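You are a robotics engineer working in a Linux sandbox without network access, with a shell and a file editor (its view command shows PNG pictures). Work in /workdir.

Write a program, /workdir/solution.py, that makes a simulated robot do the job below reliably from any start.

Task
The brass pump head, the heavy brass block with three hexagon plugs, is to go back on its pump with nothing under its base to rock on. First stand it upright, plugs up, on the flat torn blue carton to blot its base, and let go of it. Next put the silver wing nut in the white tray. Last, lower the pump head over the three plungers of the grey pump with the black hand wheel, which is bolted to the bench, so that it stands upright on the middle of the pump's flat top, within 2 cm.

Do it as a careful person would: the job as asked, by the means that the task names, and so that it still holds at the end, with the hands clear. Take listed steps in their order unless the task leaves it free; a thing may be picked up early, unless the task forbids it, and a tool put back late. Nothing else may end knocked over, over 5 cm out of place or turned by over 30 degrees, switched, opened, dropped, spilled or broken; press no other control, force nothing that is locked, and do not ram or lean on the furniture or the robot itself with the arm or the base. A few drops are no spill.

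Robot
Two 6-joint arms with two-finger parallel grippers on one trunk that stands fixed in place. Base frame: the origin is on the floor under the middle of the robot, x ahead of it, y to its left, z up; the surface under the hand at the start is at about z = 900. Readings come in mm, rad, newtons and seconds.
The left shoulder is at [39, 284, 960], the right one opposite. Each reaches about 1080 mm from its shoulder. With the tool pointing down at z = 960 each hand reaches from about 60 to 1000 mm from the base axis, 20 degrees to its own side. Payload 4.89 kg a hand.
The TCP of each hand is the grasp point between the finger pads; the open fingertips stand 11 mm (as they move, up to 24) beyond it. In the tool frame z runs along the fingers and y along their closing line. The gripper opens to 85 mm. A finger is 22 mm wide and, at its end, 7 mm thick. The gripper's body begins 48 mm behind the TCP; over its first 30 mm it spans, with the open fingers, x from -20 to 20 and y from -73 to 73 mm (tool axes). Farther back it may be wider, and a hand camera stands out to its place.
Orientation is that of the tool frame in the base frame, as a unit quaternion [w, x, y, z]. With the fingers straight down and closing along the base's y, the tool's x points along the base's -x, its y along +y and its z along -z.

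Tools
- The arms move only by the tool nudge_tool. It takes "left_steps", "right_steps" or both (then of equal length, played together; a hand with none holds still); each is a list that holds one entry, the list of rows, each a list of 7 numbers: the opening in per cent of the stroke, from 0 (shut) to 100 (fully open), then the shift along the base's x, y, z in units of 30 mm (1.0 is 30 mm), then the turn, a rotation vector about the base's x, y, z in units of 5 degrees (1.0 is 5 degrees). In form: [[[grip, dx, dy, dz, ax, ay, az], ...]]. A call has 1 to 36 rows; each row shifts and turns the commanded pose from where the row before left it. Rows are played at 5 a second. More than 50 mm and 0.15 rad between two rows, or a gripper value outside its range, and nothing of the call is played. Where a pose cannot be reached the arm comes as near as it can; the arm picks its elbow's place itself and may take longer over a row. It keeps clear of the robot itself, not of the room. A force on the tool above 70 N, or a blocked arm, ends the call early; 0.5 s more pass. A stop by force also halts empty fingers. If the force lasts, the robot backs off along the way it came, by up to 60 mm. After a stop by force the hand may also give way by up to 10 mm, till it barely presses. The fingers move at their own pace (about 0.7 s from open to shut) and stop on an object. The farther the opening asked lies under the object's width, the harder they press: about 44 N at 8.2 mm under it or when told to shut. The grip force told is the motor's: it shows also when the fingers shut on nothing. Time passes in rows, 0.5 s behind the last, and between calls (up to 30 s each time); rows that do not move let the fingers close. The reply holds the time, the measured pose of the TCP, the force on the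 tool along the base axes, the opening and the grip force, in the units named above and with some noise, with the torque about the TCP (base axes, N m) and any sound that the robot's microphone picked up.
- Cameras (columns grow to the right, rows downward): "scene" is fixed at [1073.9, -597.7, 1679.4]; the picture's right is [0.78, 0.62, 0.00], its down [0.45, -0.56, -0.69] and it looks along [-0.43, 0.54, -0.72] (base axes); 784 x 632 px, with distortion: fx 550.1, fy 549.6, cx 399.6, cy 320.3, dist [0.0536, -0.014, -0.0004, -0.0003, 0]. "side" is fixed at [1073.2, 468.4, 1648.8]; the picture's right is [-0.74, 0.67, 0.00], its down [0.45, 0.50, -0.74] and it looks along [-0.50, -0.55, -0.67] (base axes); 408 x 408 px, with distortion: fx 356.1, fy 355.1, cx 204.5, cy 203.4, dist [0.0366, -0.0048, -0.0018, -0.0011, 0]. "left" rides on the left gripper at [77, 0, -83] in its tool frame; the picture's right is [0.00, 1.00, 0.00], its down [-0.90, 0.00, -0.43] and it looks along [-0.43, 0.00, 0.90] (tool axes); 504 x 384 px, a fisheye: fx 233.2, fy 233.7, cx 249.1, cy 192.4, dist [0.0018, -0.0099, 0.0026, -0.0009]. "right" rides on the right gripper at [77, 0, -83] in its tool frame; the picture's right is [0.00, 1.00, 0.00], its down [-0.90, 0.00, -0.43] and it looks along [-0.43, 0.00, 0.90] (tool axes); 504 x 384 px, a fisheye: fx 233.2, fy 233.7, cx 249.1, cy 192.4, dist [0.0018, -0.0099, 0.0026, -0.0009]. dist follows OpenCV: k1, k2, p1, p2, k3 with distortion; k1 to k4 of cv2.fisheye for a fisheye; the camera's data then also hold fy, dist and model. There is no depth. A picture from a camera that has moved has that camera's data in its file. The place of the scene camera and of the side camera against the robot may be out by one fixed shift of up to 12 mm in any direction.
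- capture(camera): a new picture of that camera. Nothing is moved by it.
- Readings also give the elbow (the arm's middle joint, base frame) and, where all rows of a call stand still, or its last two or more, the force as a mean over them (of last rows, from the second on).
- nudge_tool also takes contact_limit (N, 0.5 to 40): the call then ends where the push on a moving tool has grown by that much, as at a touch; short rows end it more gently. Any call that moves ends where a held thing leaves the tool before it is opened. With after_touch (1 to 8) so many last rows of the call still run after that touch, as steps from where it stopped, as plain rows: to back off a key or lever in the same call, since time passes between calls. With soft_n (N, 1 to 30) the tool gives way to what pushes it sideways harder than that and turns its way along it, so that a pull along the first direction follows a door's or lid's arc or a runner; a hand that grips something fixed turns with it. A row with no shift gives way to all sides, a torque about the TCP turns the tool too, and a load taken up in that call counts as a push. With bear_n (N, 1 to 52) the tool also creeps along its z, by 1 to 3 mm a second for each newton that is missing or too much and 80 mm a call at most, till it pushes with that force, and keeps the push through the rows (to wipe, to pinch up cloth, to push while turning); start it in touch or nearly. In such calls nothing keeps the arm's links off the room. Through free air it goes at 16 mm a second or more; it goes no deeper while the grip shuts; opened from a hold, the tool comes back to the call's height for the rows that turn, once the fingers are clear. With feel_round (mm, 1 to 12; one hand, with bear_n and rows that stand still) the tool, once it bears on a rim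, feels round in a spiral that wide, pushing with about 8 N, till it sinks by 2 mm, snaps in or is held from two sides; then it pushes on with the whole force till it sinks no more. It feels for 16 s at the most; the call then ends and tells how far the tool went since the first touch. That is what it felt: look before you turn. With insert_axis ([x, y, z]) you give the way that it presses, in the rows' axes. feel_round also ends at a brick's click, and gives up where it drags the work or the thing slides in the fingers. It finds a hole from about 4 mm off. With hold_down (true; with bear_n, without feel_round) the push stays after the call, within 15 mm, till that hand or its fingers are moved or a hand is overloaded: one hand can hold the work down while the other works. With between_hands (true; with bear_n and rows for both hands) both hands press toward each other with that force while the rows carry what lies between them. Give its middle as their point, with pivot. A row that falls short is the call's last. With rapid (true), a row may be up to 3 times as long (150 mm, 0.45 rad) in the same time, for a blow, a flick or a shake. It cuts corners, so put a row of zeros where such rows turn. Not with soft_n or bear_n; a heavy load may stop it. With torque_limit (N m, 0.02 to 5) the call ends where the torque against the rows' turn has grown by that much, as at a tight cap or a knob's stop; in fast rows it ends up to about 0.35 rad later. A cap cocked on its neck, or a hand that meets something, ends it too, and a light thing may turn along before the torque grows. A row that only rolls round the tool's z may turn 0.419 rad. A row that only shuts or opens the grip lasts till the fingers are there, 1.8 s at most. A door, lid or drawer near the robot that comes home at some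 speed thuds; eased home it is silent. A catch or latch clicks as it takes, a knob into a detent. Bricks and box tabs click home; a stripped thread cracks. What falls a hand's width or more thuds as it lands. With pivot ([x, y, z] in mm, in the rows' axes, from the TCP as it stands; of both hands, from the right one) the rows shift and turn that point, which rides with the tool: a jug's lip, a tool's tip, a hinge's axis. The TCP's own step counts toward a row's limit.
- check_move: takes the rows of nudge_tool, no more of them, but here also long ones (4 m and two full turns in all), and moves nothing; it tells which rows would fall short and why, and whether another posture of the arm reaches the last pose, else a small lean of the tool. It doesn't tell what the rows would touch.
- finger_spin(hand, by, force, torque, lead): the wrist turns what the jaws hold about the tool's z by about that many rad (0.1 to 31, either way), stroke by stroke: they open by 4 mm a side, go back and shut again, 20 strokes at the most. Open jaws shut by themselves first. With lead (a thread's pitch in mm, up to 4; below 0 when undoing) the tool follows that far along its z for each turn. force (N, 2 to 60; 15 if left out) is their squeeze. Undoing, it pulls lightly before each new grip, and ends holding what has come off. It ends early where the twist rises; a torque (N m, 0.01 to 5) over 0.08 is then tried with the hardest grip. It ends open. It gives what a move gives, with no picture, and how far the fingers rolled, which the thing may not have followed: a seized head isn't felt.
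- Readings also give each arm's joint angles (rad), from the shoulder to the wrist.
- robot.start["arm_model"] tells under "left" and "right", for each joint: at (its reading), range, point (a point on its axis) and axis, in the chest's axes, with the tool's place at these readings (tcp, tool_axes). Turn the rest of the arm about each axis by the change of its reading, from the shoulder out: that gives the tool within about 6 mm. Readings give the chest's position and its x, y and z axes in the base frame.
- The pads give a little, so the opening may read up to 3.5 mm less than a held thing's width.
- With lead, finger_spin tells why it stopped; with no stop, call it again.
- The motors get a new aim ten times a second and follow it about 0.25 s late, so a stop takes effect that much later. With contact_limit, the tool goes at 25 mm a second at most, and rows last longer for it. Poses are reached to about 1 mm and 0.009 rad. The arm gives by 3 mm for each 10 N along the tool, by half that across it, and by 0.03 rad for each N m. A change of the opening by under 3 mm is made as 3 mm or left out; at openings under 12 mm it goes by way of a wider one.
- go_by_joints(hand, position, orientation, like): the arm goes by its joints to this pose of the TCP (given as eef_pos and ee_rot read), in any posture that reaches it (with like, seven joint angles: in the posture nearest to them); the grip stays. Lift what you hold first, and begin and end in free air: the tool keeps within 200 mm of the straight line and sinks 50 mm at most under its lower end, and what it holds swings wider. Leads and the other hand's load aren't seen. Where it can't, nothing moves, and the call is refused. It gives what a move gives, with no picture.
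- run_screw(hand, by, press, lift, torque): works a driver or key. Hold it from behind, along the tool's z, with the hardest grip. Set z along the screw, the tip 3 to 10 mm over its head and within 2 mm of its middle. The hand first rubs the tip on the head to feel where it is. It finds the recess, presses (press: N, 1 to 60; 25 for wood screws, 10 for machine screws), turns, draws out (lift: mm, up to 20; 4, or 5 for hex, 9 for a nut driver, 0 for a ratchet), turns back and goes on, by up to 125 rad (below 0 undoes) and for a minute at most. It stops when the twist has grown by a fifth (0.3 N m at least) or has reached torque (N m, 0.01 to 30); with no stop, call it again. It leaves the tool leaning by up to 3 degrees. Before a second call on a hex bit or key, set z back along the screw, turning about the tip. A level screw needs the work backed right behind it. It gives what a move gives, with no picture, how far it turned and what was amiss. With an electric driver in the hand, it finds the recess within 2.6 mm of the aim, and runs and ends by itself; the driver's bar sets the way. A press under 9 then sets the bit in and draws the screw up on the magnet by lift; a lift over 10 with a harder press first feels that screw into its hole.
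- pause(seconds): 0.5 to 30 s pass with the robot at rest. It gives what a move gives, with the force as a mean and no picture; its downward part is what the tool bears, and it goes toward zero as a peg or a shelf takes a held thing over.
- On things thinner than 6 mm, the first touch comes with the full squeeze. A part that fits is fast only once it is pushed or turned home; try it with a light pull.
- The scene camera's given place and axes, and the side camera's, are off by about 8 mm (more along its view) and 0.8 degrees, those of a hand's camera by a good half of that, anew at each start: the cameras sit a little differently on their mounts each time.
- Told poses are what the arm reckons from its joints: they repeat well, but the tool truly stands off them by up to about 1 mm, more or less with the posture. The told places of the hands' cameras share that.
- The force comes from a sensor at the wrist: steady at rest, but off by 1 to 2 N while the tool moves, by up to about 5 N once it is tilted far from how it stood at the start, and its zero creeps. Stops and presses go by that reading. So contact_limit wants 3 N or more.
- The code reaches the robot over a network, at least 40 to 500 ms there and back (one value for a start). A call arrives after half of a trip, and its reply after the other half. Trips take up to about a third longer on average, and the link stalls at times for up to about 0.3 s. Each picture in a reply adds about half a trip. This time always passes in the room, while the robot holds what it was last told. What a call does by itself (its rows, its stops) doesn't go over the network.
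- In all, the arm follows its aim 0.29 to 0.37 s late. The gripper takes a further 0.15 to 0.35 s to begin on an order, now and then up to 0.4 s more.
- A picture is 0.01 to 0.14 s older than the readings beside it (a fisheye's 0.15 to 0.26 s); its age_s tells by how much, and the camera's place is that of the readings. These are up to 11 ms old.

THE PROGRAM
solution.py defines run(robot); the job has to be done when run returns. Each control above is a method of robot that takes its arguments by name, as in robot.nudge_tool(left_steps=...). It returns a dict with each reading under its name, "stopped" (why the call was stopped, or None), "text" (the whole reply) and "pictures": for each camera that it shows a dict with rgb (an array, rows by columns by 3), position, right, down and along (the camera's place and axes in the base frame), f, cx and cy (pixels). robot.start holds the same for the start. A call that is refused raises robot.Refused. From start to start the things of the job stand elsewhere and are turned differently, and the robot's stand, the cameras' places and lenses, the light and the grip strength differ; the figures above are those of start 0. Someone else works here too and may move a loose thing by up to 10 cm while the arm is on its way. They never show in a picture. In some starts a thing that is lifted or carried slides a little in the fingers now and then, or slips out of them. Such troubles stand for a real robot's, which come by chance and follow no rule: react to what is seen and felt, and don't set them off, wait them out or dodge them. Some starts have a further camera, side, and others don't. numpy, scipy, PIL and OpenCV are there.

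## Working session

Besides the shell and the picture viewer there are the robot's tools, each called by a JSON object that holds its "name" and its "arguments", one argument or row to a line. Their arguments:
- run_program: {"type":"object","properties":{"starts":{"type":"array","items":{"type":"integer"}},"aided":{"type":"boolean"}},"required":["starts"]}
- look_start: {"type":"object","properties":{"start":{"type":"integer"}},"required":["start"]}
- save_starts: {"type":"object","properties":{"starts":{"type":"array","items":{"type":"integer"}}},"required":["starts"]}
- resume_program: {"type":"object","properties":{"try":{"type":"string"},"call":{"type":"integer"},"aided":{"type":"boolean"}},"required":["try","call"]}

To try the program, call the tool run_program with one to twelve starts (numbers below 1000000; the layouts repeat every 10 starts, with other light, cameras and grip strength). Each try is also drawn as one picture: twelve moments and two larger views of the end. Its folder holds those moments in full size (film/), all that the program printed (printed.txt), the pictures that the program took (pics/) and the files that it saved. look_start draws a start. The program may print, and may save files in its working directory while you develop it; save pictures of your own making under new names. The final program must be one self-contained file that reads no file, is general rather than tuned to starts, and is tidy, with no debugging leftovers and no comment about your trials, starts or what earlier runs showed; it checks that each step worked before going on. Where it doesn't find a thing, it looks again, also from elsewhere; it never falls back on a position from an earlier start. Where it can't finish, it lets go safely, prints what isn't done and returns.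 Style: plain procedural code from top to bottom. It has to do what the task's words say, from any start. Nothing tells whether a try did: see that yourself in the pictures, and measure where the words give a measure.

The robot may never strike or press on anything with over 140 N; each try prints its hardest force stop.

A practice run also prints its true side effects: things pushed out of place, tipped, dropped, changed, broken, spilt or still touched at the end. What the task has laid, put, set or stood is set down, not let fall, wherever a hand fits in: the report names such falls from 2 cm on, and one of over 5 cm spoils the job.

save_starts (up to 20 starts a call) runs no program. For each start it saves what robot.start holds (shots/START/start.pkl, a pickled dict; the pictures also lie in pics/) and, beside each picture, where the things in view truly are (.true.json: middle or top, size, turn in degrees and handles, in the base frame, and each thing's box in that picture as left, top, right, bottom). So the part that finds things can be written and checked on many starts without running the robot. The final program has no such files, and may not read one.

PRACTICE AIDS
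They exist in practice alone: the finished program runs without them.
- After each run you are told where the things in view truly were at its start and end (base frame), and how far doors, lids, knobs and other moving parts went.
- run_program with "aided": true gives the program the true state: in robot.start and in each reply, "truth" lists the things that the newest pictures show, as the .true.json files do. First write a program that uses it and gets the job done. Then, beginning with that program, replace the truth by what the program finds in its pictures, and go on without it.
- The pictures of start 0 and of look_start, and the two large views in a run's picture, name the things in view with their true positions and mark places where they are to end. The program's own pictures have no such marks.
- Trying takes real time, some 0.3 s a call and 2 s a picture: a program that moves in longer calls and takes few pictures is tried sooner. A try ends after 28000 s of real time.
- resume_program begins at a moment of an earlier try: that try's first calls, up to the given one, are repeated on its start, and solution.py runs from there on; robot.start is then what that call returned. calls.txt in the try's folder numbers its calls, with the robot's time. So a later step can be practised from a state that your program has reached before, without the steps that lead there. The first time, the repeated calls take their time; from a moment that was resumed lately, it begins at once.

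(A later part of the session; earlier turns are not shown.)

{"name": "run_program", "arguments": {
  "starts": [7710,7711,7712,7713,7714,7715,7716,7717,7718,7719]
}}

```text
start 7710: the program ran to its end; ended at 348 s after 104 calls; force stops 0; side effects: none; picture: runs/035_start7710/film.png
truly, at the start (base frame, mm): brass pump head middle [550.0, 150.0, 924.0], turned -90.0 degrees; torn carton middle [860.0, -331.0, 908.0], turned -4.0 degrees; wing nut middle [799.0, 107.0, 992.0], turned -90.0 degrees; white sorting tray middle [425.0, -48.0, 909.0], turned -169.0 degrees; pump deck top [790.0, 160.0, 982.0], turned -90.0 degrees; valve plug middle [550.0, 180.0, 951.0], turned -90.0 degrees; valve plug middle [550.0, 150.0, 951.0], turned -90.0 degrees; valve plug middle [550.0, 120.0, 951.0], turned -90.0 degrees; large o-ring middle [669.0, -136.0, 901.0], turned 20.0 degrees; large o-ring middle [677.0, -113.0, 902.0], turned -70.0 degrees; large o-ring middle [686.0, -115.0, 901.0], turned 0.0 degrees; middle pump plunger middle [790.0, 160.0, 991.0], slid to 3.5 (shut -4.0, open 4.0); water seal middle [680.0, -281.0, 902.0], turned 10.0 degrees; left pump plunger middle [790.0, 190.0, 987.0], slid to -0.0 (shut -4.0, open 4.0); scuffed brass spacer middle [702.0, -249.0, 904.0], turned -70.0 degrees; worn oil seal middle [790.0, 190.0, 984.0], turned -90.0 degrees
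truly, at the end (base frame, mm): brass pump head middle [791.0, 160.0, 1006.0], turned -90.0 degrees; torn carton middle [860.0, -331.0, 908.0], turned -4.0 degrees; wing nut middle [425.0, -47.0, 914.0], turned -52.0 degrees; white sorting tray middle [425.0, -48.0, 909.0], turned -169.0 degrees; pump deck top [790.0, 160.0, 982.0], turned -90.0 degrees; shop rag middle [449.0, 679.0, 914.0], its own corners [[465.0, 745.0, 901.0], [487.0, 596.0, 903.0], [424.0, 612.0, 917.0], [423.0, 714.0, 901.0]], 42% lying open
truly, parts that move: middle pump plunger slides from -4 (shut) to 4 (open) mm: 3.5 at the start, 3.5 to 3.5 on the way, 3.5 at the end; left pump plunger slides from -4 (shut) to 4 (open) mm: -0 at the start, -0 to -0 on the way, -0 at the end; right pump plunger slides from -4 (shut) to 4 (open) mm: -3.5 at the start, -3.5 to -3.5 on the way, -3.5 at the end; pump hand wheel turns from 0 (shut) to 360 (open) degrees: 0 at the start, 0 to 0 on the way, 0 at the end; torn carton flap turns from 0 (shut) to 120 (open) degrees: 2.4 at the start, 2.4 to 3 on the way, 2.4 at the end
Done: blotting the pump head on the carton
Done: putting the wing nut in the tray
Done: seating the pump head on the pump
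Done: taking the hands clear

start 7711: the program ran to its end; ended at 294 s after 98 calls; force stops 0; side effects: none; picture: runs/035_start7711/film.png
truly, at the start (base frame, mm): brass pump head middle [450.0, 150.0, 924.0], turned -90.0 degrees; torn carton middle [771.0, -218.0, 907.0], turned -49.0 degrees; wing nut middle [699.0, 107.0, 992.0], turned -90.0 degrees; white sorting tray middle [469.0, -294.0, 909.0], turned 144.0 degrees; pump deck top [690.0, 160.0, 982.0], turned -90.0 degrees; water seal middle [580.0, -281.0, 902.0], turned 10.0 degrees; scuffed brass spacer middle [601.0, -250.0, 904.0], turned -70.0 degrees; water seal middle [599.0, -292.0, 902.0], turned -50.0 degrees; oil seal middle [620.0, -223.0, 902.0], turned -90.0 degrees; clean brass spacer middle [628.0, -277.0, 904.0], turned -12.0 degrees; oil seal middle [635.0, -242.0, 902.0], turned -60.0 degrees; large o-ring middle [569.0, -136.0, 901.0], turned 20.0 degrees; water seal middle [625.0, -303.0, 902.0], turned -90.0 degrees; oil seal middle [643.0, -218.0, 902.0], turned -82.0 degrees; valve plug middle [450.0, 150.0, 951.0], turned -90.0 degrees; valve plug middle [450.0, 120.0, 951.0], turned -90.0 degrees
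truly, at the end (base frame, mm): brass pump head middle [690.0, 160.0, 1006.0], turned -90.0 degrees; torn carton middle [772.0, -216.0, 907.0], turned -49.0 degrees; wing nut middle [469.0, -293.0, 914.0], turned -163.0 degrees; white sorting tray middle [469.0, -294.0, 909.0], turned 144.0 degrees; pump deck top [690.0, 160.0, 982.0], turned -90.0 degrees; shop rag middle [349.0, 679.0, 914.0], its own corners [[365.0, 745.0, 901.0], [387.0, 596.0, 903.0], [324.0, 612.0, 917.0], [323.0, 714.0, 901.0]], 42% lying open; seal carrier middle [650.0, -450.0, 906.0], turned -70.0 degrees; steel dip cup middle [705.0, -600.0, 925.0], turned -90.0 degrees; nail brush middle [720.0, 560.0, 917.0], turned -80.0 degrees
truly, parts that move: left pump plunger slides from -4 (shut) to 4 (open) mm: -0 at the start, -0 to -0 on the way, -0 at the end; middle pump plunger slides from -4 (shut) to 4 (open) mm: 3.5 at the start, 3.5 to 3.5 on the way, 3.5 at the end; right pump plunger slides from -4 (shut) to 4 (open) mm: -3.5 at the start, -3.5 to -3.5 on the way, -3.5 at the end; pump hand wheel turns from 0 (shut) to 360 (open) degrees: 0 at the start, 0 to 0 on the way, 0 at the end; torn carton flap turns from 0 (shut) to 120 (open) degrees: -0 at the start, -4.2 to -0 on the way, -4.2 at the end
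Done: blotting the pump head on the carton
Done: putting the wing nut in the tray
Done: seating the pump head on the pump
Done: taking the hands clear

start 7712: the program ran to its end; ended at 316 s after 106 calls; force stops 0; side effects: none; picture: runs/035_start7712/film.png
truly, at the start (base frame, mm): brass pump head middle [500.0, 200.0, 924.0], turned -90.0 degrees; torn carton middle [882.0, -265.0, 907.0], turned -172.0 degrees; wing nut middle [749.0, 157.0, 992.0], turned -90.0 degrees; white sorting tray middle [418.0, -19.0, 909.0], turned -85.0 degrees; pump deck top [740.0, 210.0, 982.0], turned -90.0 degrees; valve plug middle [500.0, 200.0, 951.0], turned -90.0 degrees; valve plug middle [500.0, 170.0, 951.0], turned -90.0 degrees; valve plug middle [500.0, 230.0, 951.0], turned -90.0 degrees; large o-ring middle [619.0, -86.0, 901.0], turned 20.0 degrees; large o-ring middle [627.0, -63.0, 902.0], turned -70.0 degrees; water seal middle [630.0, -231.0, 902.0], turned 10.0 degrees; large o-ring middle [636.0, -65.0, 901.0], turned 0.0 degrees; scuffed brass spacer middle [652.0, -199.0, 904.0], turned -70.0 degrees; oil seal middle [670.0, -173.0, 902.0], turned -90.0 degrees; water seal middle [649.0, -242.0, 902.0], turned -50.0 degrees; back-up washer middle [671.0, -83.0, 901.0], turned -90.0 degrees
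truly, at the end (base frame, mm): brass pump head middle [740.0, 211.0, 1006.0], turned -90.0 degrees; torn carton middle [882.0, -265.0, 907.0], turned -172.0 degrees; wing nut middle [419.0, -19.0, 914.0], turned -51.0 degrees; white sorting tray middle [418.0, -19.0, 909.0], turned -85.0 degrees; pump deck top [740.0, 210.0, 982.0], turned -90.0 degrees; shop rag middle [399.0, 729.0, 914.0], its own corners [[415.0, 795.0, 901.0], [437.0, 646.0, 903.0], [374.0, 662.0, 917.0], [373.0, 764.0, 901.0]], 42% lying open
truly, parts that move: middle pump plunger slides from -4 (shut) to 4 (open) mm: 3.5 at the start, 3.5 to 3.5 on the way, 3.5 at the end; left pump plunger slides from -4 (shut) to 4 (open) mm: -0 at the start, -0 to -0 on the way, -0 at the end; right pump plunger slides from -4 (shut) to 4 (open) mm: -3.5 at the start, -3.5 to -3.5 on the way, -3.5 at the end; pump hand wheel turns from 0 (shut) to 360 (open) degrees: 0 at the start, 0 to 0 on the way, 0 at the end; torn carton flap turns from 0 (shut) to 120 (open) degrees: -0 at the start, -6.1 to -0 on the way, -6.1 at the end; top right spares cabinet drawer slides from 0 (shut) to 125 (open) mm: 0 at the start, 0 to 0 on the way, 0 at the end; middle right spares cabinet drawer slides from 0 (shut) to 125 (open) mm: 0 at the start, 0 to 0 on the way, 0 at the end; top third spares cabinet drawer slides from 0 (shut) to 125 (open) mm: 0 at the start, 0 to 0 on the way, 0 at the end
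Done: blotting the pump head on the carton
Done: putting the wing nut in the tray
Done: seating the pump head on the pump
Done: taking the hands clear

start 7713: the program ran to its end; ended at 327 s after 109 calls; force stops 0; side effects: none; picture: runs/035_start7713/film.png
truly, at the start (base frame, mm): brass pump head middle [500.0, 200.0, 924.0], turned -90.0 degrees; torn carton middle [899.0, -273.0, 907.0], turned -134.0 degrees; wing nut middle [749.0, 157.0, 992.0], turned -90.0 degrees; white sorting tray middle [542.0, -224.0, 909.0], turned -178.0 degrees; pump deck top [740.0, 210.0, 982.0], turned -90.0 degrees; valve plug middle [500.0, 230.0, 951.0], turned -90.0 degrees; valve plug middle [500.0, 200.0, 951.0], turned -90.0 degrees; valve plug middle [500.0, 170.0, 951.0], turned -90.0 degrees; water seal middle [630.0, -231.0, 902.0], turned 10.0 degrees; scuffed brass spacer middle [651.0, -200.0, 904.0], turned -70.0 degrees; water seal middle [649.0, -242.0, 902.0], turned -50.0 degrees; oil seal middle [670.0, -173.0, 902.0], turned -90.0 degrees; clean brass spacer middle [678.0, -227.0, 904.0], turned -12.0 degrees; water seal middle [675.0, -253.0, 902.0], turned -90.0 degrees; large o-ring middle [619.0, -86.0, 901.0], turned 20.0 degrees; oil seal middle [685.0, -192.0, 902.0], turned -60.0 degrees
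truly, at the end (base frame, mm): brass pump head middle [739.0, 210.0, 1006.0], turned -90.0 degrees; torn carton middle [900.0, -273.0, 907.0], turned -134.0 degrees; wing nut middle [542.0, -223.0, 914.0], turned -53.0 degrees; white sorting tray middle [542.0, -224.0, 909.0], turned -178.0 degrees; pump deck top [740.0, 210.0, 982.0], turned -90.0 degrees; shop rag middle [399.0, 729.0, 914.0], its own corners [[415.0, 795.0, 901.0], [437.0, 646.0, 903.0], [374.0, 662.0, 917.0], [373.0, 764.0, 901.0]], 42% lying open
truly, parts that move: middle pump plunger slides from -4 (shut) to 4 (open) mm: 3.5 at the start, 3.5 to 3.5 on the way, 3.5 at the end; left pump plunger slides from -4 (shut) to 4 (open) mm: -0 at the start, -0 to -0 on the way, -0 at the end; right pump plunger slides from -4 (shut) to 4 (open) mm: -3.5 at the start, -3.5 to -3.5 on the way, -3.5 at the end; pump hand wheel turns from 0 (shut) to 360 (open) degrees: 0 at the start, 0 to 0 on the way, 0 at the end; torn carton flap turns from 0 (shut) to 120 (open) degrees: -0 at the start, -6.1 to -0 on the way, -6.1 at the end; top right spares cabinet drawer slides from 0 (shut) to 125 (open) mm: 0 at the start, 0 to 0 on the way, 0 at the end; middle right spares cabinet drawer slides from 0 (shut) to 125 (open) mm: 0 at the start, 0 to 0 on the way, 0 at the end; top third spares cabinet drawer slides from 0 (shut) to 125 (open) mm: 0 at the start, 0 to 0 on the way, 0 at the end
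Done: blotting the pump head on the carton
Done: putting the wing nut in the tray
Done: seating the pump head on the pump
Done: taking the hands clear

start 7714: the program ran to its end; ended at 358 s after 124 calls; force stops 0; side effects: none; picture: runs/035_start7714/film.png
truly, at the start (base frame, mm): brass pump head middle [500.0, 100.0, 924.0], turned -90.0 degrees; torn carton middle [823.0, -300.0, 907.0], turned 64.0 degrees; wing nut middle [749.0, 57.0, 992.0], turned -90.0 degrees; white sorting tray middle [517.0, -272.0, 909.0], turned -66.0 degrees; pump deck top [740.0, 110.0, 982.0], turned -90.0 degrees; valve plug middle [500.0, 130.0, 951.0], turned -90.0 degrees; valve plug middle [500.0, 100.0, 951.0], turned -90.0 degrees; valve plug middle [500.0, 70.0, 951.0], turned -90.0 degrees; left pump plunger middle [740.0, 140.0, 987.0], slid to -0.0 (shut -4.0, open 4.0); worn oil seal middle [740.0, 140.0, 984.0], turned -90.0 degrees; middle pump plunger middle [740.0, 110.0, 991.0], slid to 3.5 (shut -4.0, open 4.0); worn oil seal middle [740.0, 110.0, 984.0], turned -40.0 degrees; worn oil seal middle [740.0, 80.0, 984.0], turned 10.0 degrees; right pump plunger middle [740.0, 80.0, 984.0], slid to -3.5 (shut -4.0, open 4.0); pump hand wheel middle [740.0, 196.0, 948.0], turned to 0.0 degrees (shut 0.0, open 360.0); large o-ring middle [619.0, -186.0, 901.0], turned 20.0 degrees
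truly, at the end (base frame, mm): brass pump head middle [740.0, 109.0, 1006.0], turned -90.0 degrees; torn carton middle [820.0, -303.0, 907.0], turned 64.0 degrees; wing nut middle [517.0, -272.0, 914.0], turned -163.0 degrees; white sorting tray middle [517.0, -272.0, 909.0], turned -66.0 degrees; pump deck top [740.0, 110.0, 982.0], turned -90.0 degrees; shop rag middle [399.0, 629.0, 914.0], its own corners [[415.0, 695.0, 901.0], [437.0, 546.0, 903.0], [374.0, 562.0, 917.0], [373.0, 664.0, 901.0]], 42% lying open; seal carrier middle [700.0, -500.0, 906.0], turned -70.0 degrees
truly, parts that move: left pump plunger slides from -4 (shut) to 4 (open) mm: -0 at the start, -0 to -0 on the way, -0 at the end; middle pump plunger slides from -4 (shut) to 4 (open) mm: 3.5 at the start, 3.5 to 3.5 on the way, 3.5 at the end; right pump plunger slides from -4 (shut) to 4 (open) mm: -3.5 at the start, -3.5 to -3.5 on the way, -3.5 at the end; pump hand wheel turns from 0 (shut) to 360 (open) degrees: 0 at the start, 0 to 0 on the way, 0 at the end; torn carton flap turns from 0 (shut) to 120 (open) degrees: -0 at the start, -6.1 to -0 on the way, -5.1 at the end
Done: blotting the pump head on the carton
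Done: putting the wing nut in the tray
Done: seating the pump head on the pump
Done: taking the hands clear

start 7715: the program ran to its end; ended at 435 s after 157 calls; force stops 0; side effects: none; picture: runs/035_start7715/film.png
truly, at the start (base frame, mm): brass pump head middle [450.0, 100.0, 924.0], turned -90.0 degrees; torn carton middle [858.0, -383.0, 907.0], turned -156.0 degrees; wing nut middle [699.0, 57.0, 992.0], turned -90.0 degrees; white sorting tray middle [424.0, -339.0, 909.0], turned 113.0 degrees; pump deck top [690.0, 110.0, 982.0], turned -90.0 degrees; valve plug middle [450.0, 130.0, 951.0], turned -90.0 degrees; valve plug middle [450.0, 100.0, 951.0], turned -90.0 degrees; valve plug middle [450.0, 70.0, 951.0], turned -90.0 degrees; water seal middle [580.0, -331.0, 902.0], turned 10.0 degrees; scuffed brass spacer middle [602.0, -299.0, 904.0], turned -70.0 degrees; water seal middle [599.0, -342.0, 902.0], turned -50.0 degrees; oil seal middle [620.0, -273.0, 902.0], turned -90.0 degrees; clean brass spacer middle [628.0, -327.0, 904.0], turned -12.0 degrees; large o-ring middle [569.0, -186.0, 901.0], turned 20.0 degrees; water seal middle [625.0, -353.0, 902.0], turned -90.0 degrees; oil seal middle [635.0, -292.0, 902.0], turned -60.0 degrees
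truly, at the end (base frame, mm): brass pump head middle [690.0, 111.0, 1006.0], turned -90.0 degrees; torn carton middle [860.0, -384.0, 907.0], turned -156.0 degrees; wing nut middle [425.0, -339.0, 914.0], turned 11.0 degrees; white sorting tray middle [424.0, -339.0, 909.0], turned 113.0 degrees; pump deck top [690.0, 110.0, 982.0], turned -90.0 degrees; shop rag middle [349.0, 629.0, 914.0], its own corners [[365.0, 695.0, 901.0], [387.0, 546.0, 903.0], [324.0, 562.0, 917.0], [323.0, 664.0, 901.0]], 42% lying open; seal carrier middle [650.0, -500.0, 906.0], turned -70.0 degrees; water seal middle [580.0, -331.0, 902.0], turned 10.0 degrees; water seal middle [599.0, -342.0, 902.0], turned -50.0 degrees; task lamp button middle [670.0, 705.0, 912.0], slid to -0.0 (shut 0.0, open 3.0); water seal middle [625.0, -353.0, 902.0], turned -90.0 degrees; steel dip cup middle [705.0, -650.0, 925.0], turned -90.0 degrees; nail brush middle [720.0, 510.0, 917.0], turned -80.0 degrees
truly, parts that move: left pump plunger slides from -4 (shut) to 4 (open) mm: -0 at the start, -0 to -0 on the way, -0 at the end; middle pump plunger slides from -4 (shut) to 4 (open) mm: 3.5 at the start, 3.5 to 3.5 on the way, 3.5 at the end; pump hand wheel turns from 0 (shut) to 360 (open) degrees: 0 at the start, 0 to 0 on the way, 0 at the end; right pump plunger slides from -4 (shut) to 4 (open) mm: -3.5 at the start, -3.5 to -3.5 on the way, -3.5 at the end; task lamp button slides from 0 (shut) to 3 (open) mm: -0 at the start, -0 to -0 on the way, -0 at the end; torn carton flap turns from 0 (shut) to 120 (open) degrees: -0 at the start, -6.1 to -0 on the way, -6.1 at the end; top right spares cabinet drawer slides from 0 (shut) to 125 (open) mm: 0 at the start, 0 to 0 on the way, 0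 at the end; middle right spares cabinet drawer slides from 0 (shut) to 125 (open) mm: 0 at the start, 0 to 0 on the way, 0 at the end
Done: blotting the pump head on the carton
The wing nut is not in the fingers.
The wing nut slipped out of the fingers.
Done: putting the wing nut in the tray
Done: seating the pump head on the pump
Done: taking the hands clear

start 7716: the program ran to its end; ended at 312 s after 99 calls; force stops 0; side effects: none; picture: runs/035_start7716/film.png
truly, at the start (base frame, mm): brass pump head middle [500.0, 200.0, 924.0], turned -90.0 degrees; torn carton middle [892.0, -26.0, 907.0], turned 26.0 degrees; wing nut middle [749.0, 157.0, 992.0], turned -90.0 degrees; white sorting tray middle [541.0, -285.0, 909.0], turned 100.0 degrees; pump deck top [740.0, 210.0, 982.0], turned -90.0 degrees; valve plug middle [500.0, 200.0, 951.0], turned -90.0 degrees; valve plug middle [500.0, 170.0, 951.0], turned -90.0 degrees; valve plug middle [500.0, 230.0, 951.0], turned -90.0 degrees; large o-ring middle [619.0, -86.0, 901.0], turned 20.0 degrees; large o-ring middle [627.0, -63.0, 902.0], turned -70.0 degrees; water seal middle [630.0, -231.0, 902.0], turned 10.0 degrees; large o-ring middle [636.0, -65.0, 901.0], turned 0.0 degrees; scuffed brass spacer middle [651.0, -200.0, 904.0], turned -70.0 degrees; oil seal middle [670.0, -173.0, 902.0], turned -90.0 degrees; water seal middle [649.0, -242.0, 902.0], turned -50.0 degrees; back-up washer middle [671.0, -83.0, 901.0], turned -90.0 degrees
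truly, at the end (base frame, mm): brass pump head middle [740.0, 209.0, 1006.0], turned -90.0 degrees; torn carton middle [892.0, -27.0, 907.0], turned 26.0 degrees; wing nut middle [541.0, -287.0, 914.0], turned -56.0 degrees; white sorting tray middle [541.0, -285.0, 909.0], turned 100.0 degrees; pump deck top [740.0, 210.0, 982.0], turned -90.0 degrees; shop rag middle [399.0, 729.0, 914.0], its own corners [[415.0, 795.0, 901.0], [437.0, 646.0, 903.0], [374.0, 662.0, 917.0], [373.0, 764.0, 901.0]], 42% lying open
truly, parts that move: middle pump plunger slides from -4 (shut) to 4 (open) mm: 3.5 at the start, 3.5 to 3.5 on the way, 3.5 at the end; left pump plunger slides from -4 (shut) to 4 (open) mm: -0 at the start, -0 to -0 on the way, -0 at the end; right pump plunger slides from -4 (shut) to 4 (open) mm: -3.5 at the start, -3.5 to -3.5 on the way, -3.5 at the end; pump hand wheel turns from 0 (shut) to 360 (open) degrees: 0 at the start, 0 to 0 on the way, 0 at the end; torn carton flap turns from 0 (shut) to 120 (open) degrees: -0 at the start, -6.1 to -0 on the way, -6 at the end; middle second spares cabinet drawer slides from 0 (shut) to 125 (open) mm: 0 at the start, 0 to 0 on the way, 0 at the end; middle left spares cabinet drawer slides from 0 (shut) to 125 (open) mm: 0 at the start, 0 to 0 on the way, 0 at the end
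Done: blotting the pump head on the carton
Done: putting the wing nut in the tray
Done: seating the pump head on the pump
Done: taking the hands clear

start 7717: the program ran to its end; ended at 295 s after 101 calls; force stops 0; side effects: none; picture: runs/035_start7717/film.png
truly, at the start (base frame, mm): brass pump head middle [450.0, 200.0, 924.0], turned -90.0 degrees; torn carton middle [859.0, 37.0, 907.0], turned 11.0 degrees; wing nut middle [686.0, 163.0, 992.0], turned -3.0 degrees; white sorting tray middle [361.0, -50.0, 909.0], turned -73.0 degrees; pump deck top [690.0, 210.0, 982.0], turned -90.0 degrees; valve plug middle [450.0, 230.0, 951.0], turned -90.0 degrees; valve plug middle [450.0, 200.0, 951.0], turned -90.0 degrees; valve plug middle [450.0, 170.0, 951.0], turned -90.0 degrees; left pump plunger middle [690.0, 240.0, 987.0], slid to -0.0 (shut -4.0, open 4.0); worn oil seal middle [690.0, 240.0, 984.0], turned -90.0 degrees; middle pump plunger middle [690.0, 210.0, 991.0], slid to 3.5 (shut -4.0, open 4.0); worn oil seal middle [690.0, 210.0, 984.0], turned -40.0 degrees; worn oil seal middle [690.0, 180.0, 984.0], turned 10.0 degrees; right pump plunger middle [690.0, 180.0, 984.0], slid to -3.5 (shut -4.0, open 4.0); pump hand wheel middle [690.0, 296.0, 948.0], turned to 0.0 degrees (shut 0.0, open 360.0); large o-ring middle [569.0, -86.0, 901.0], turned 20.0 degrees
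truly, at the end (base frame, mm): brass pump head middle [690.0, 209.0, 1006.0], turned -90.0 degrees; torn carton middle [858.0, 38.0, 907.0], turned 11.0 degrees; wing nut middle [361.0, -51.0, 914.0], turned 34.0 degrees; white sorting tray middle [361.0, -50.0, 909.0], turned -73.0 degrees; pump deck top [690.0, 210.0, 982.0], turned -90.0 degrees; shop rag middle [349.0, 729.0, 914.0], its own corners [[365.0, 795.0, 901.0], [387.0, 646.0, 903.0], [324.0, 662.0, 917.0], [323.0, 764.0, 901.0]], 42% lying open; steel dip cup middle [705.0, -550.0, 925.0], turned -90.0 degrees; seal carrier middle [650.0, -400.0, 906.0], turned -70.0 degrees; nail brush middle [720.0, 610.0, 917.0], turned -80.0 degrees
truly, parts that move: left pump plunger slides from -4 (shut) to 4 (open) mm: -0 at the start, -0 to -0 on the way, -0 at the end; middle pump plunger slides from -4 (shut) to 4 (open) mm: 3.5 at the start, 3.5 to 3.5 on the way, 3.5 at the end; right pump plunger slides from -4 (shut) to 4 (open) mm: -3.5 at the start, -3.5 to -3.5 on the way, -3.5 at the end; pump hand wheel turns from 0 (shut) to 360 (open) degrees: 0 at the start, 0 to 0 on the way, 0 at the end; torn carton flap turns from 0 (shut) to 120 (open) degrees: -0 at the start, -6.1 to -0 on the way, -6.1 at the end; top left spares cabinet drawer slides from 0 (shut) to 125 (open) mm: 0 at the start, 0 to 0 on the way, 0 at the end; middle left spares cabinet drawer slides from 0 (shut) to 125 (open) mm: 0 at the start, 0 to 0 on the way, 0 at the end; bottom left spares cabinet drawer slides from 0 (shut) to 125 (open) mm: 0 at the start, 0 to 0 on the way, 0 at the end
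Done: blotting the pump head on the carton
Done: putting the wing nut in the tray
Done: seating the pump head on the pump
Done: taking the hands clear

start 7718: the program ran to its end; ended at 335 s after 112 calls; force stops 0; side effects: none; picture: runs/035_start7718/film.png
truly, at the start (base frame, mm): brass pump head middle [500.0, 150.0, 924.0], turned -90.0 degrees; torn carton middle [865.0, -219.0, 907.0], turned -154.0 degrees; wing nut middle [749.0, 107.0, 992.0], turned -90.0 degrees; white sorting tray middle [515.0, -186.0, 909.0], turned 16.0 degrees; pump deck top [740.0, 160.0, 982.0], turned -90.0 degrees; valve plug middle [500.0, 180.0, 951.0], turned -90.0 degrees; valve plug middle [500.0, 150.0, 951.0], turned -90.0 degrees; valve plug middle [500.0, 120.0, 951.0], turned -90.0 degrees; left pump plunger middle [740.0, 190.0, 987.0], slid to -0.0 (shut -4.0, open 4.0); middle pump plunger middle [740.0, 160.0, 991.0], slid to 3.5 (shut -4.0, open 4.0); water seal middle [630.0, -281.0, 902.0], turned 10.0 degrees; worn oil seal middle [740.0, 190.0, 984.0], turned -90.0 degrees; scuffed brass spacer middle [651.0, -250.0, 904.0], turned -70.0 degrees; worn oil seal middle [740.0, 160.0, 984.0], turned -40.0 degrees; water seal middle [649.0, -292.0, 902.0], turned -50.0 degrees; worn oil seal middle [740.0, 130.0, 984.0], turned 10.0 degrees
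truly, at the end (base frame, mm): brass pump head middle [740.0, 160.0, 1006.0], turned -90.0 degrees; torn carton middle [866.0, -221.0, 907.0], turned -154.0 degrees; wing nut middle [514.0, -186.0, 914.0], turned -53.0 degrees; white sorting tray middle [515.0, -186.0, 909.0], turned 16.0 degrees; pump deck top [740.0, 160.0, 982.0], turned -90.0 degrees; shop rag middle [399.0, 679.0, 914.0], its own corners [[415.0, 745.0, 901.0], [437.0, 596.0, 903.0], [374.0, 612.0, 917.0], [373.0, 714.0, 901.0]], 42% lying open; seal carrier middle [700.0, -450.0, 906.0], turned -70.0 degrees
truly, parts that move: left pump plunger slides from -4 (shut) to 4 (open) mm: -0 at the start, -0 to -0 on the way, -0 at the end; middle pump plunger slides from -4 (shut) to 4 (open) mm: 3.5 at the start, 3.5 to 3.5 on the way, 3.5 at the end; right pump plunger slides from -4 (shut) to 4 (open) mm: -3.5 at the start, -3.5 to -3.5 on the way, -3.5 at the end; pump hand wheel turns from 0 (shut) to 360 (open) degrees: 0 at the start, 0 to 0 on the way, 0 at the end; torn carton flap turns from 0 (shut) to 120 (open) degrees: -0 at the start, -6 to -0 on the way, -6 at the end; middle left spares cabinet drawer slides from 0 (shut) to 125 (open) mm: 0 at the start, 0 to 0 on the way, 0 at the end; middle second spares cabinet drawer slides from 0 (shut) to 125 (open) mm: 0 at the start, 0 to 0 on the way, 0 at the end; bottom left spares cabinet drawer slides from 0 (shut) to 125 (open) mm: 0 at the start, 0 to 0 on the way, 0 at the end
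Done: blotting the pump head on the carton
Done: putting the wing nut in the tray
The pump head slipped out of the fingers.
Done: seating the pump head on the pump
Done: taking the hands clear

start 7719: the program ran to its end; ended at 314 s after 101 calls; force stops 0; side effects: none; picture: runs/035_start7719/film.png
truly, at the start (base frame, mm): brass pump head middle [550.0, 100.0, 924.0], turned -90.0 degrees; torn carton middle [878.0, -352.0, 907.0], turned -36.0 degrees; wing nut middle [799.0, 57.0, 992.0], turned -90.0 degrees; white sorting tray middle [588.0, -358.0, 909.0], turned 99.0 degrees; pump deck top [790.0, 110.0, 982.0], turned -90.0 degrees; valve plug middle [550.0, 100.0, 951.0], turned -90.0 degrees; valve plug middle [550.0, 70.0, 951.0], turned -90.0 degrees; valve plug middle [550.0, 130.0, 951.0], turned -90.0 degrees; middle pump plunger middle [790.0, 110.0, 991.0], slid to 3.5 (shut -4.0, open 4.0); hex key middle [680.0, -15.0, 902.0], turned -10.0 degrees; worn oil seal middle [790.0, 110.0, 984.0], turned -40.0 degrees; worn oil seal middle [790.0, 80.0, 984.0], turned 10.0 degrees; right pump plunger middle [790.0, 80.0, 984.0], slid to -3.5 (shut -4.0, open 4.0); left pump plunger middle [790.0, 140.0, 987.0], slid to -0.0 (shut -4.0, open 4.0); worn oil seal middle [790.0, 140.0, 984.0], turned -90.0 degrees; pump hand wheel middle [790.0, 196.0, 948.0], turned to 0.0 degrees (shut 0.0, open 360.0)
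truly, at the end (base frame, mm): brass pump head middle [790.0, 110.0, 1006.0], turned -90.0 degrees; torn carton middle [879.0, -351.0, 907.0], turned -36.0 degrees; wing nut middle [589.0, -360.0, 914.0], turned -56.0 degrees; white sorting tray middle [588.0, -358.0, 909.0], turned 99.0 degrees; pump deck top [790.0, 110.0, 982.0], turned -90.0 degrees
truly, parts that move: middle pump plunger slides from -4 (shut) to 4 (open) mm: 3.5 at the start, 3.5 to 3.5 on the way, 3.5 at the end; right pump plunger slides from -4 (shut) to 4 (open) mm: -3.5 at the start, -3.5 to -3.5 on the way, -3.5 at the end; left pump plunger slides from -4 (shut) to 4 (open) mm: -0 at the start, -0 to -0 on the way, -0 at the end; pump hand wheel turns from 0 (shut) to 360 (open) degrees: 0 at the start, 0 to 0 on the way, 0 at the end; torn carton flap turns from 0 (shut) to 120 (open) degrees: -0 at the start, -6.1 to -0 on the way, -6.1 at the end
Done: blotting the pump head on the carton
Done: putting the wing nut in the tray
Done: seating the pump head on the pump
Done: taking the hands clear
```

```bash
cd /workdir && python dev/cm.py 035; ls -la /tmp/v.png solution.py; ls runs | tail -12
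```

```text
-rw-r--r-- 1 agent agent 1728730 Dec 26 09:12 /tmp/v.png
-rw-r--r-- 1 agent agent   57455 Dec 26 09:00 solution.py
034_start154
034_start158
035_start7710
035_start7711
035_start7712
035_start7713
035_start7714
035_start7715
035_start7716
035_start7717
035_start7718
035_start7719
```

View /tmp/v.png

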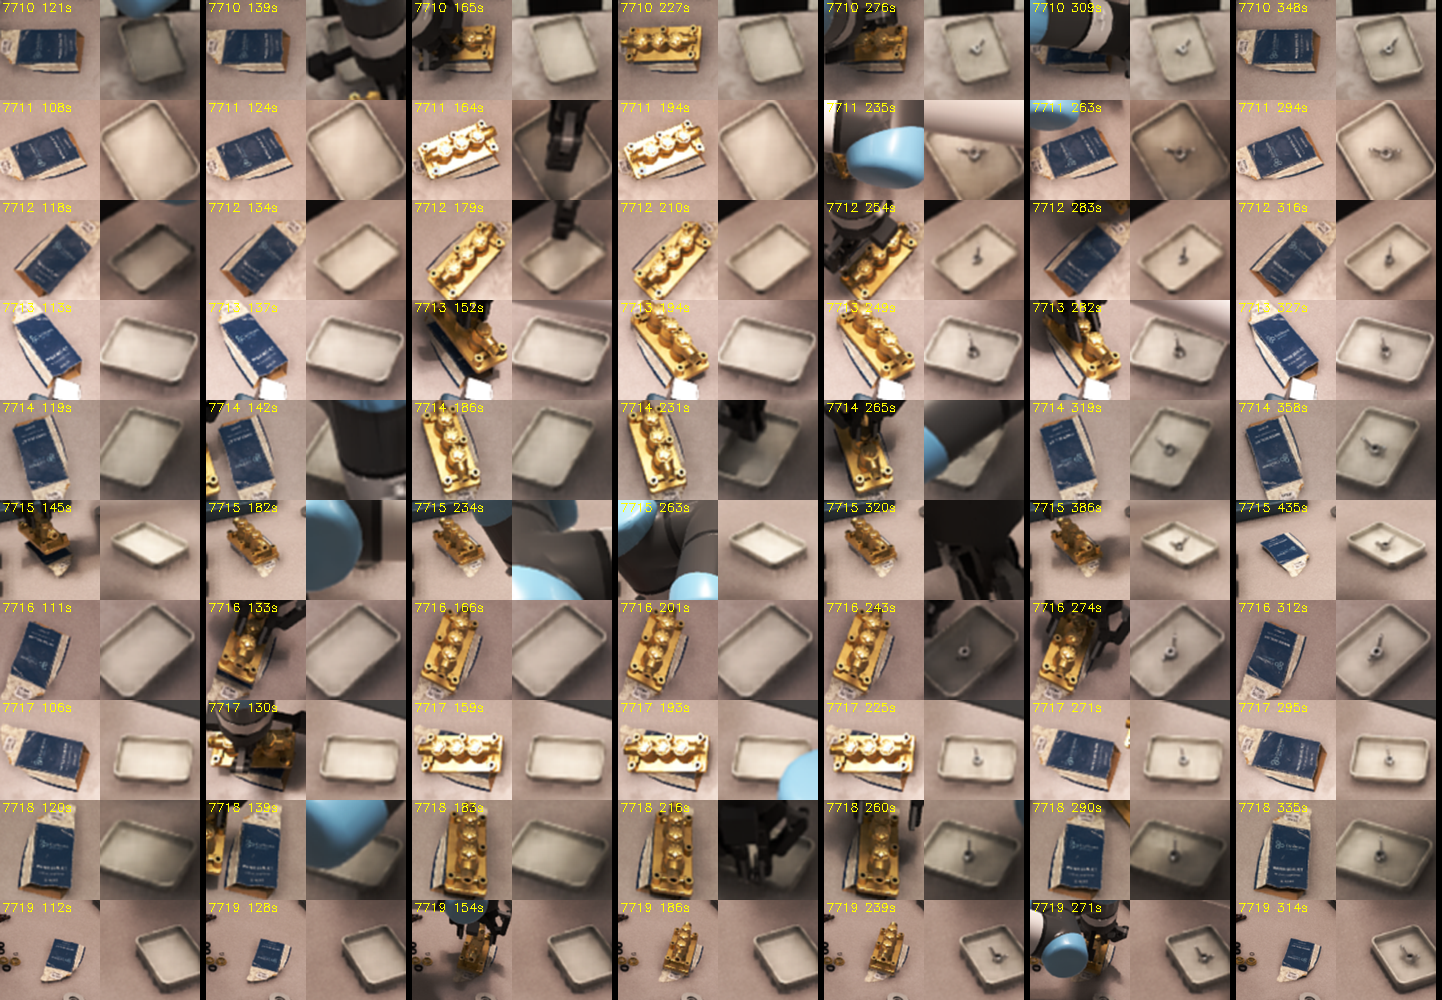

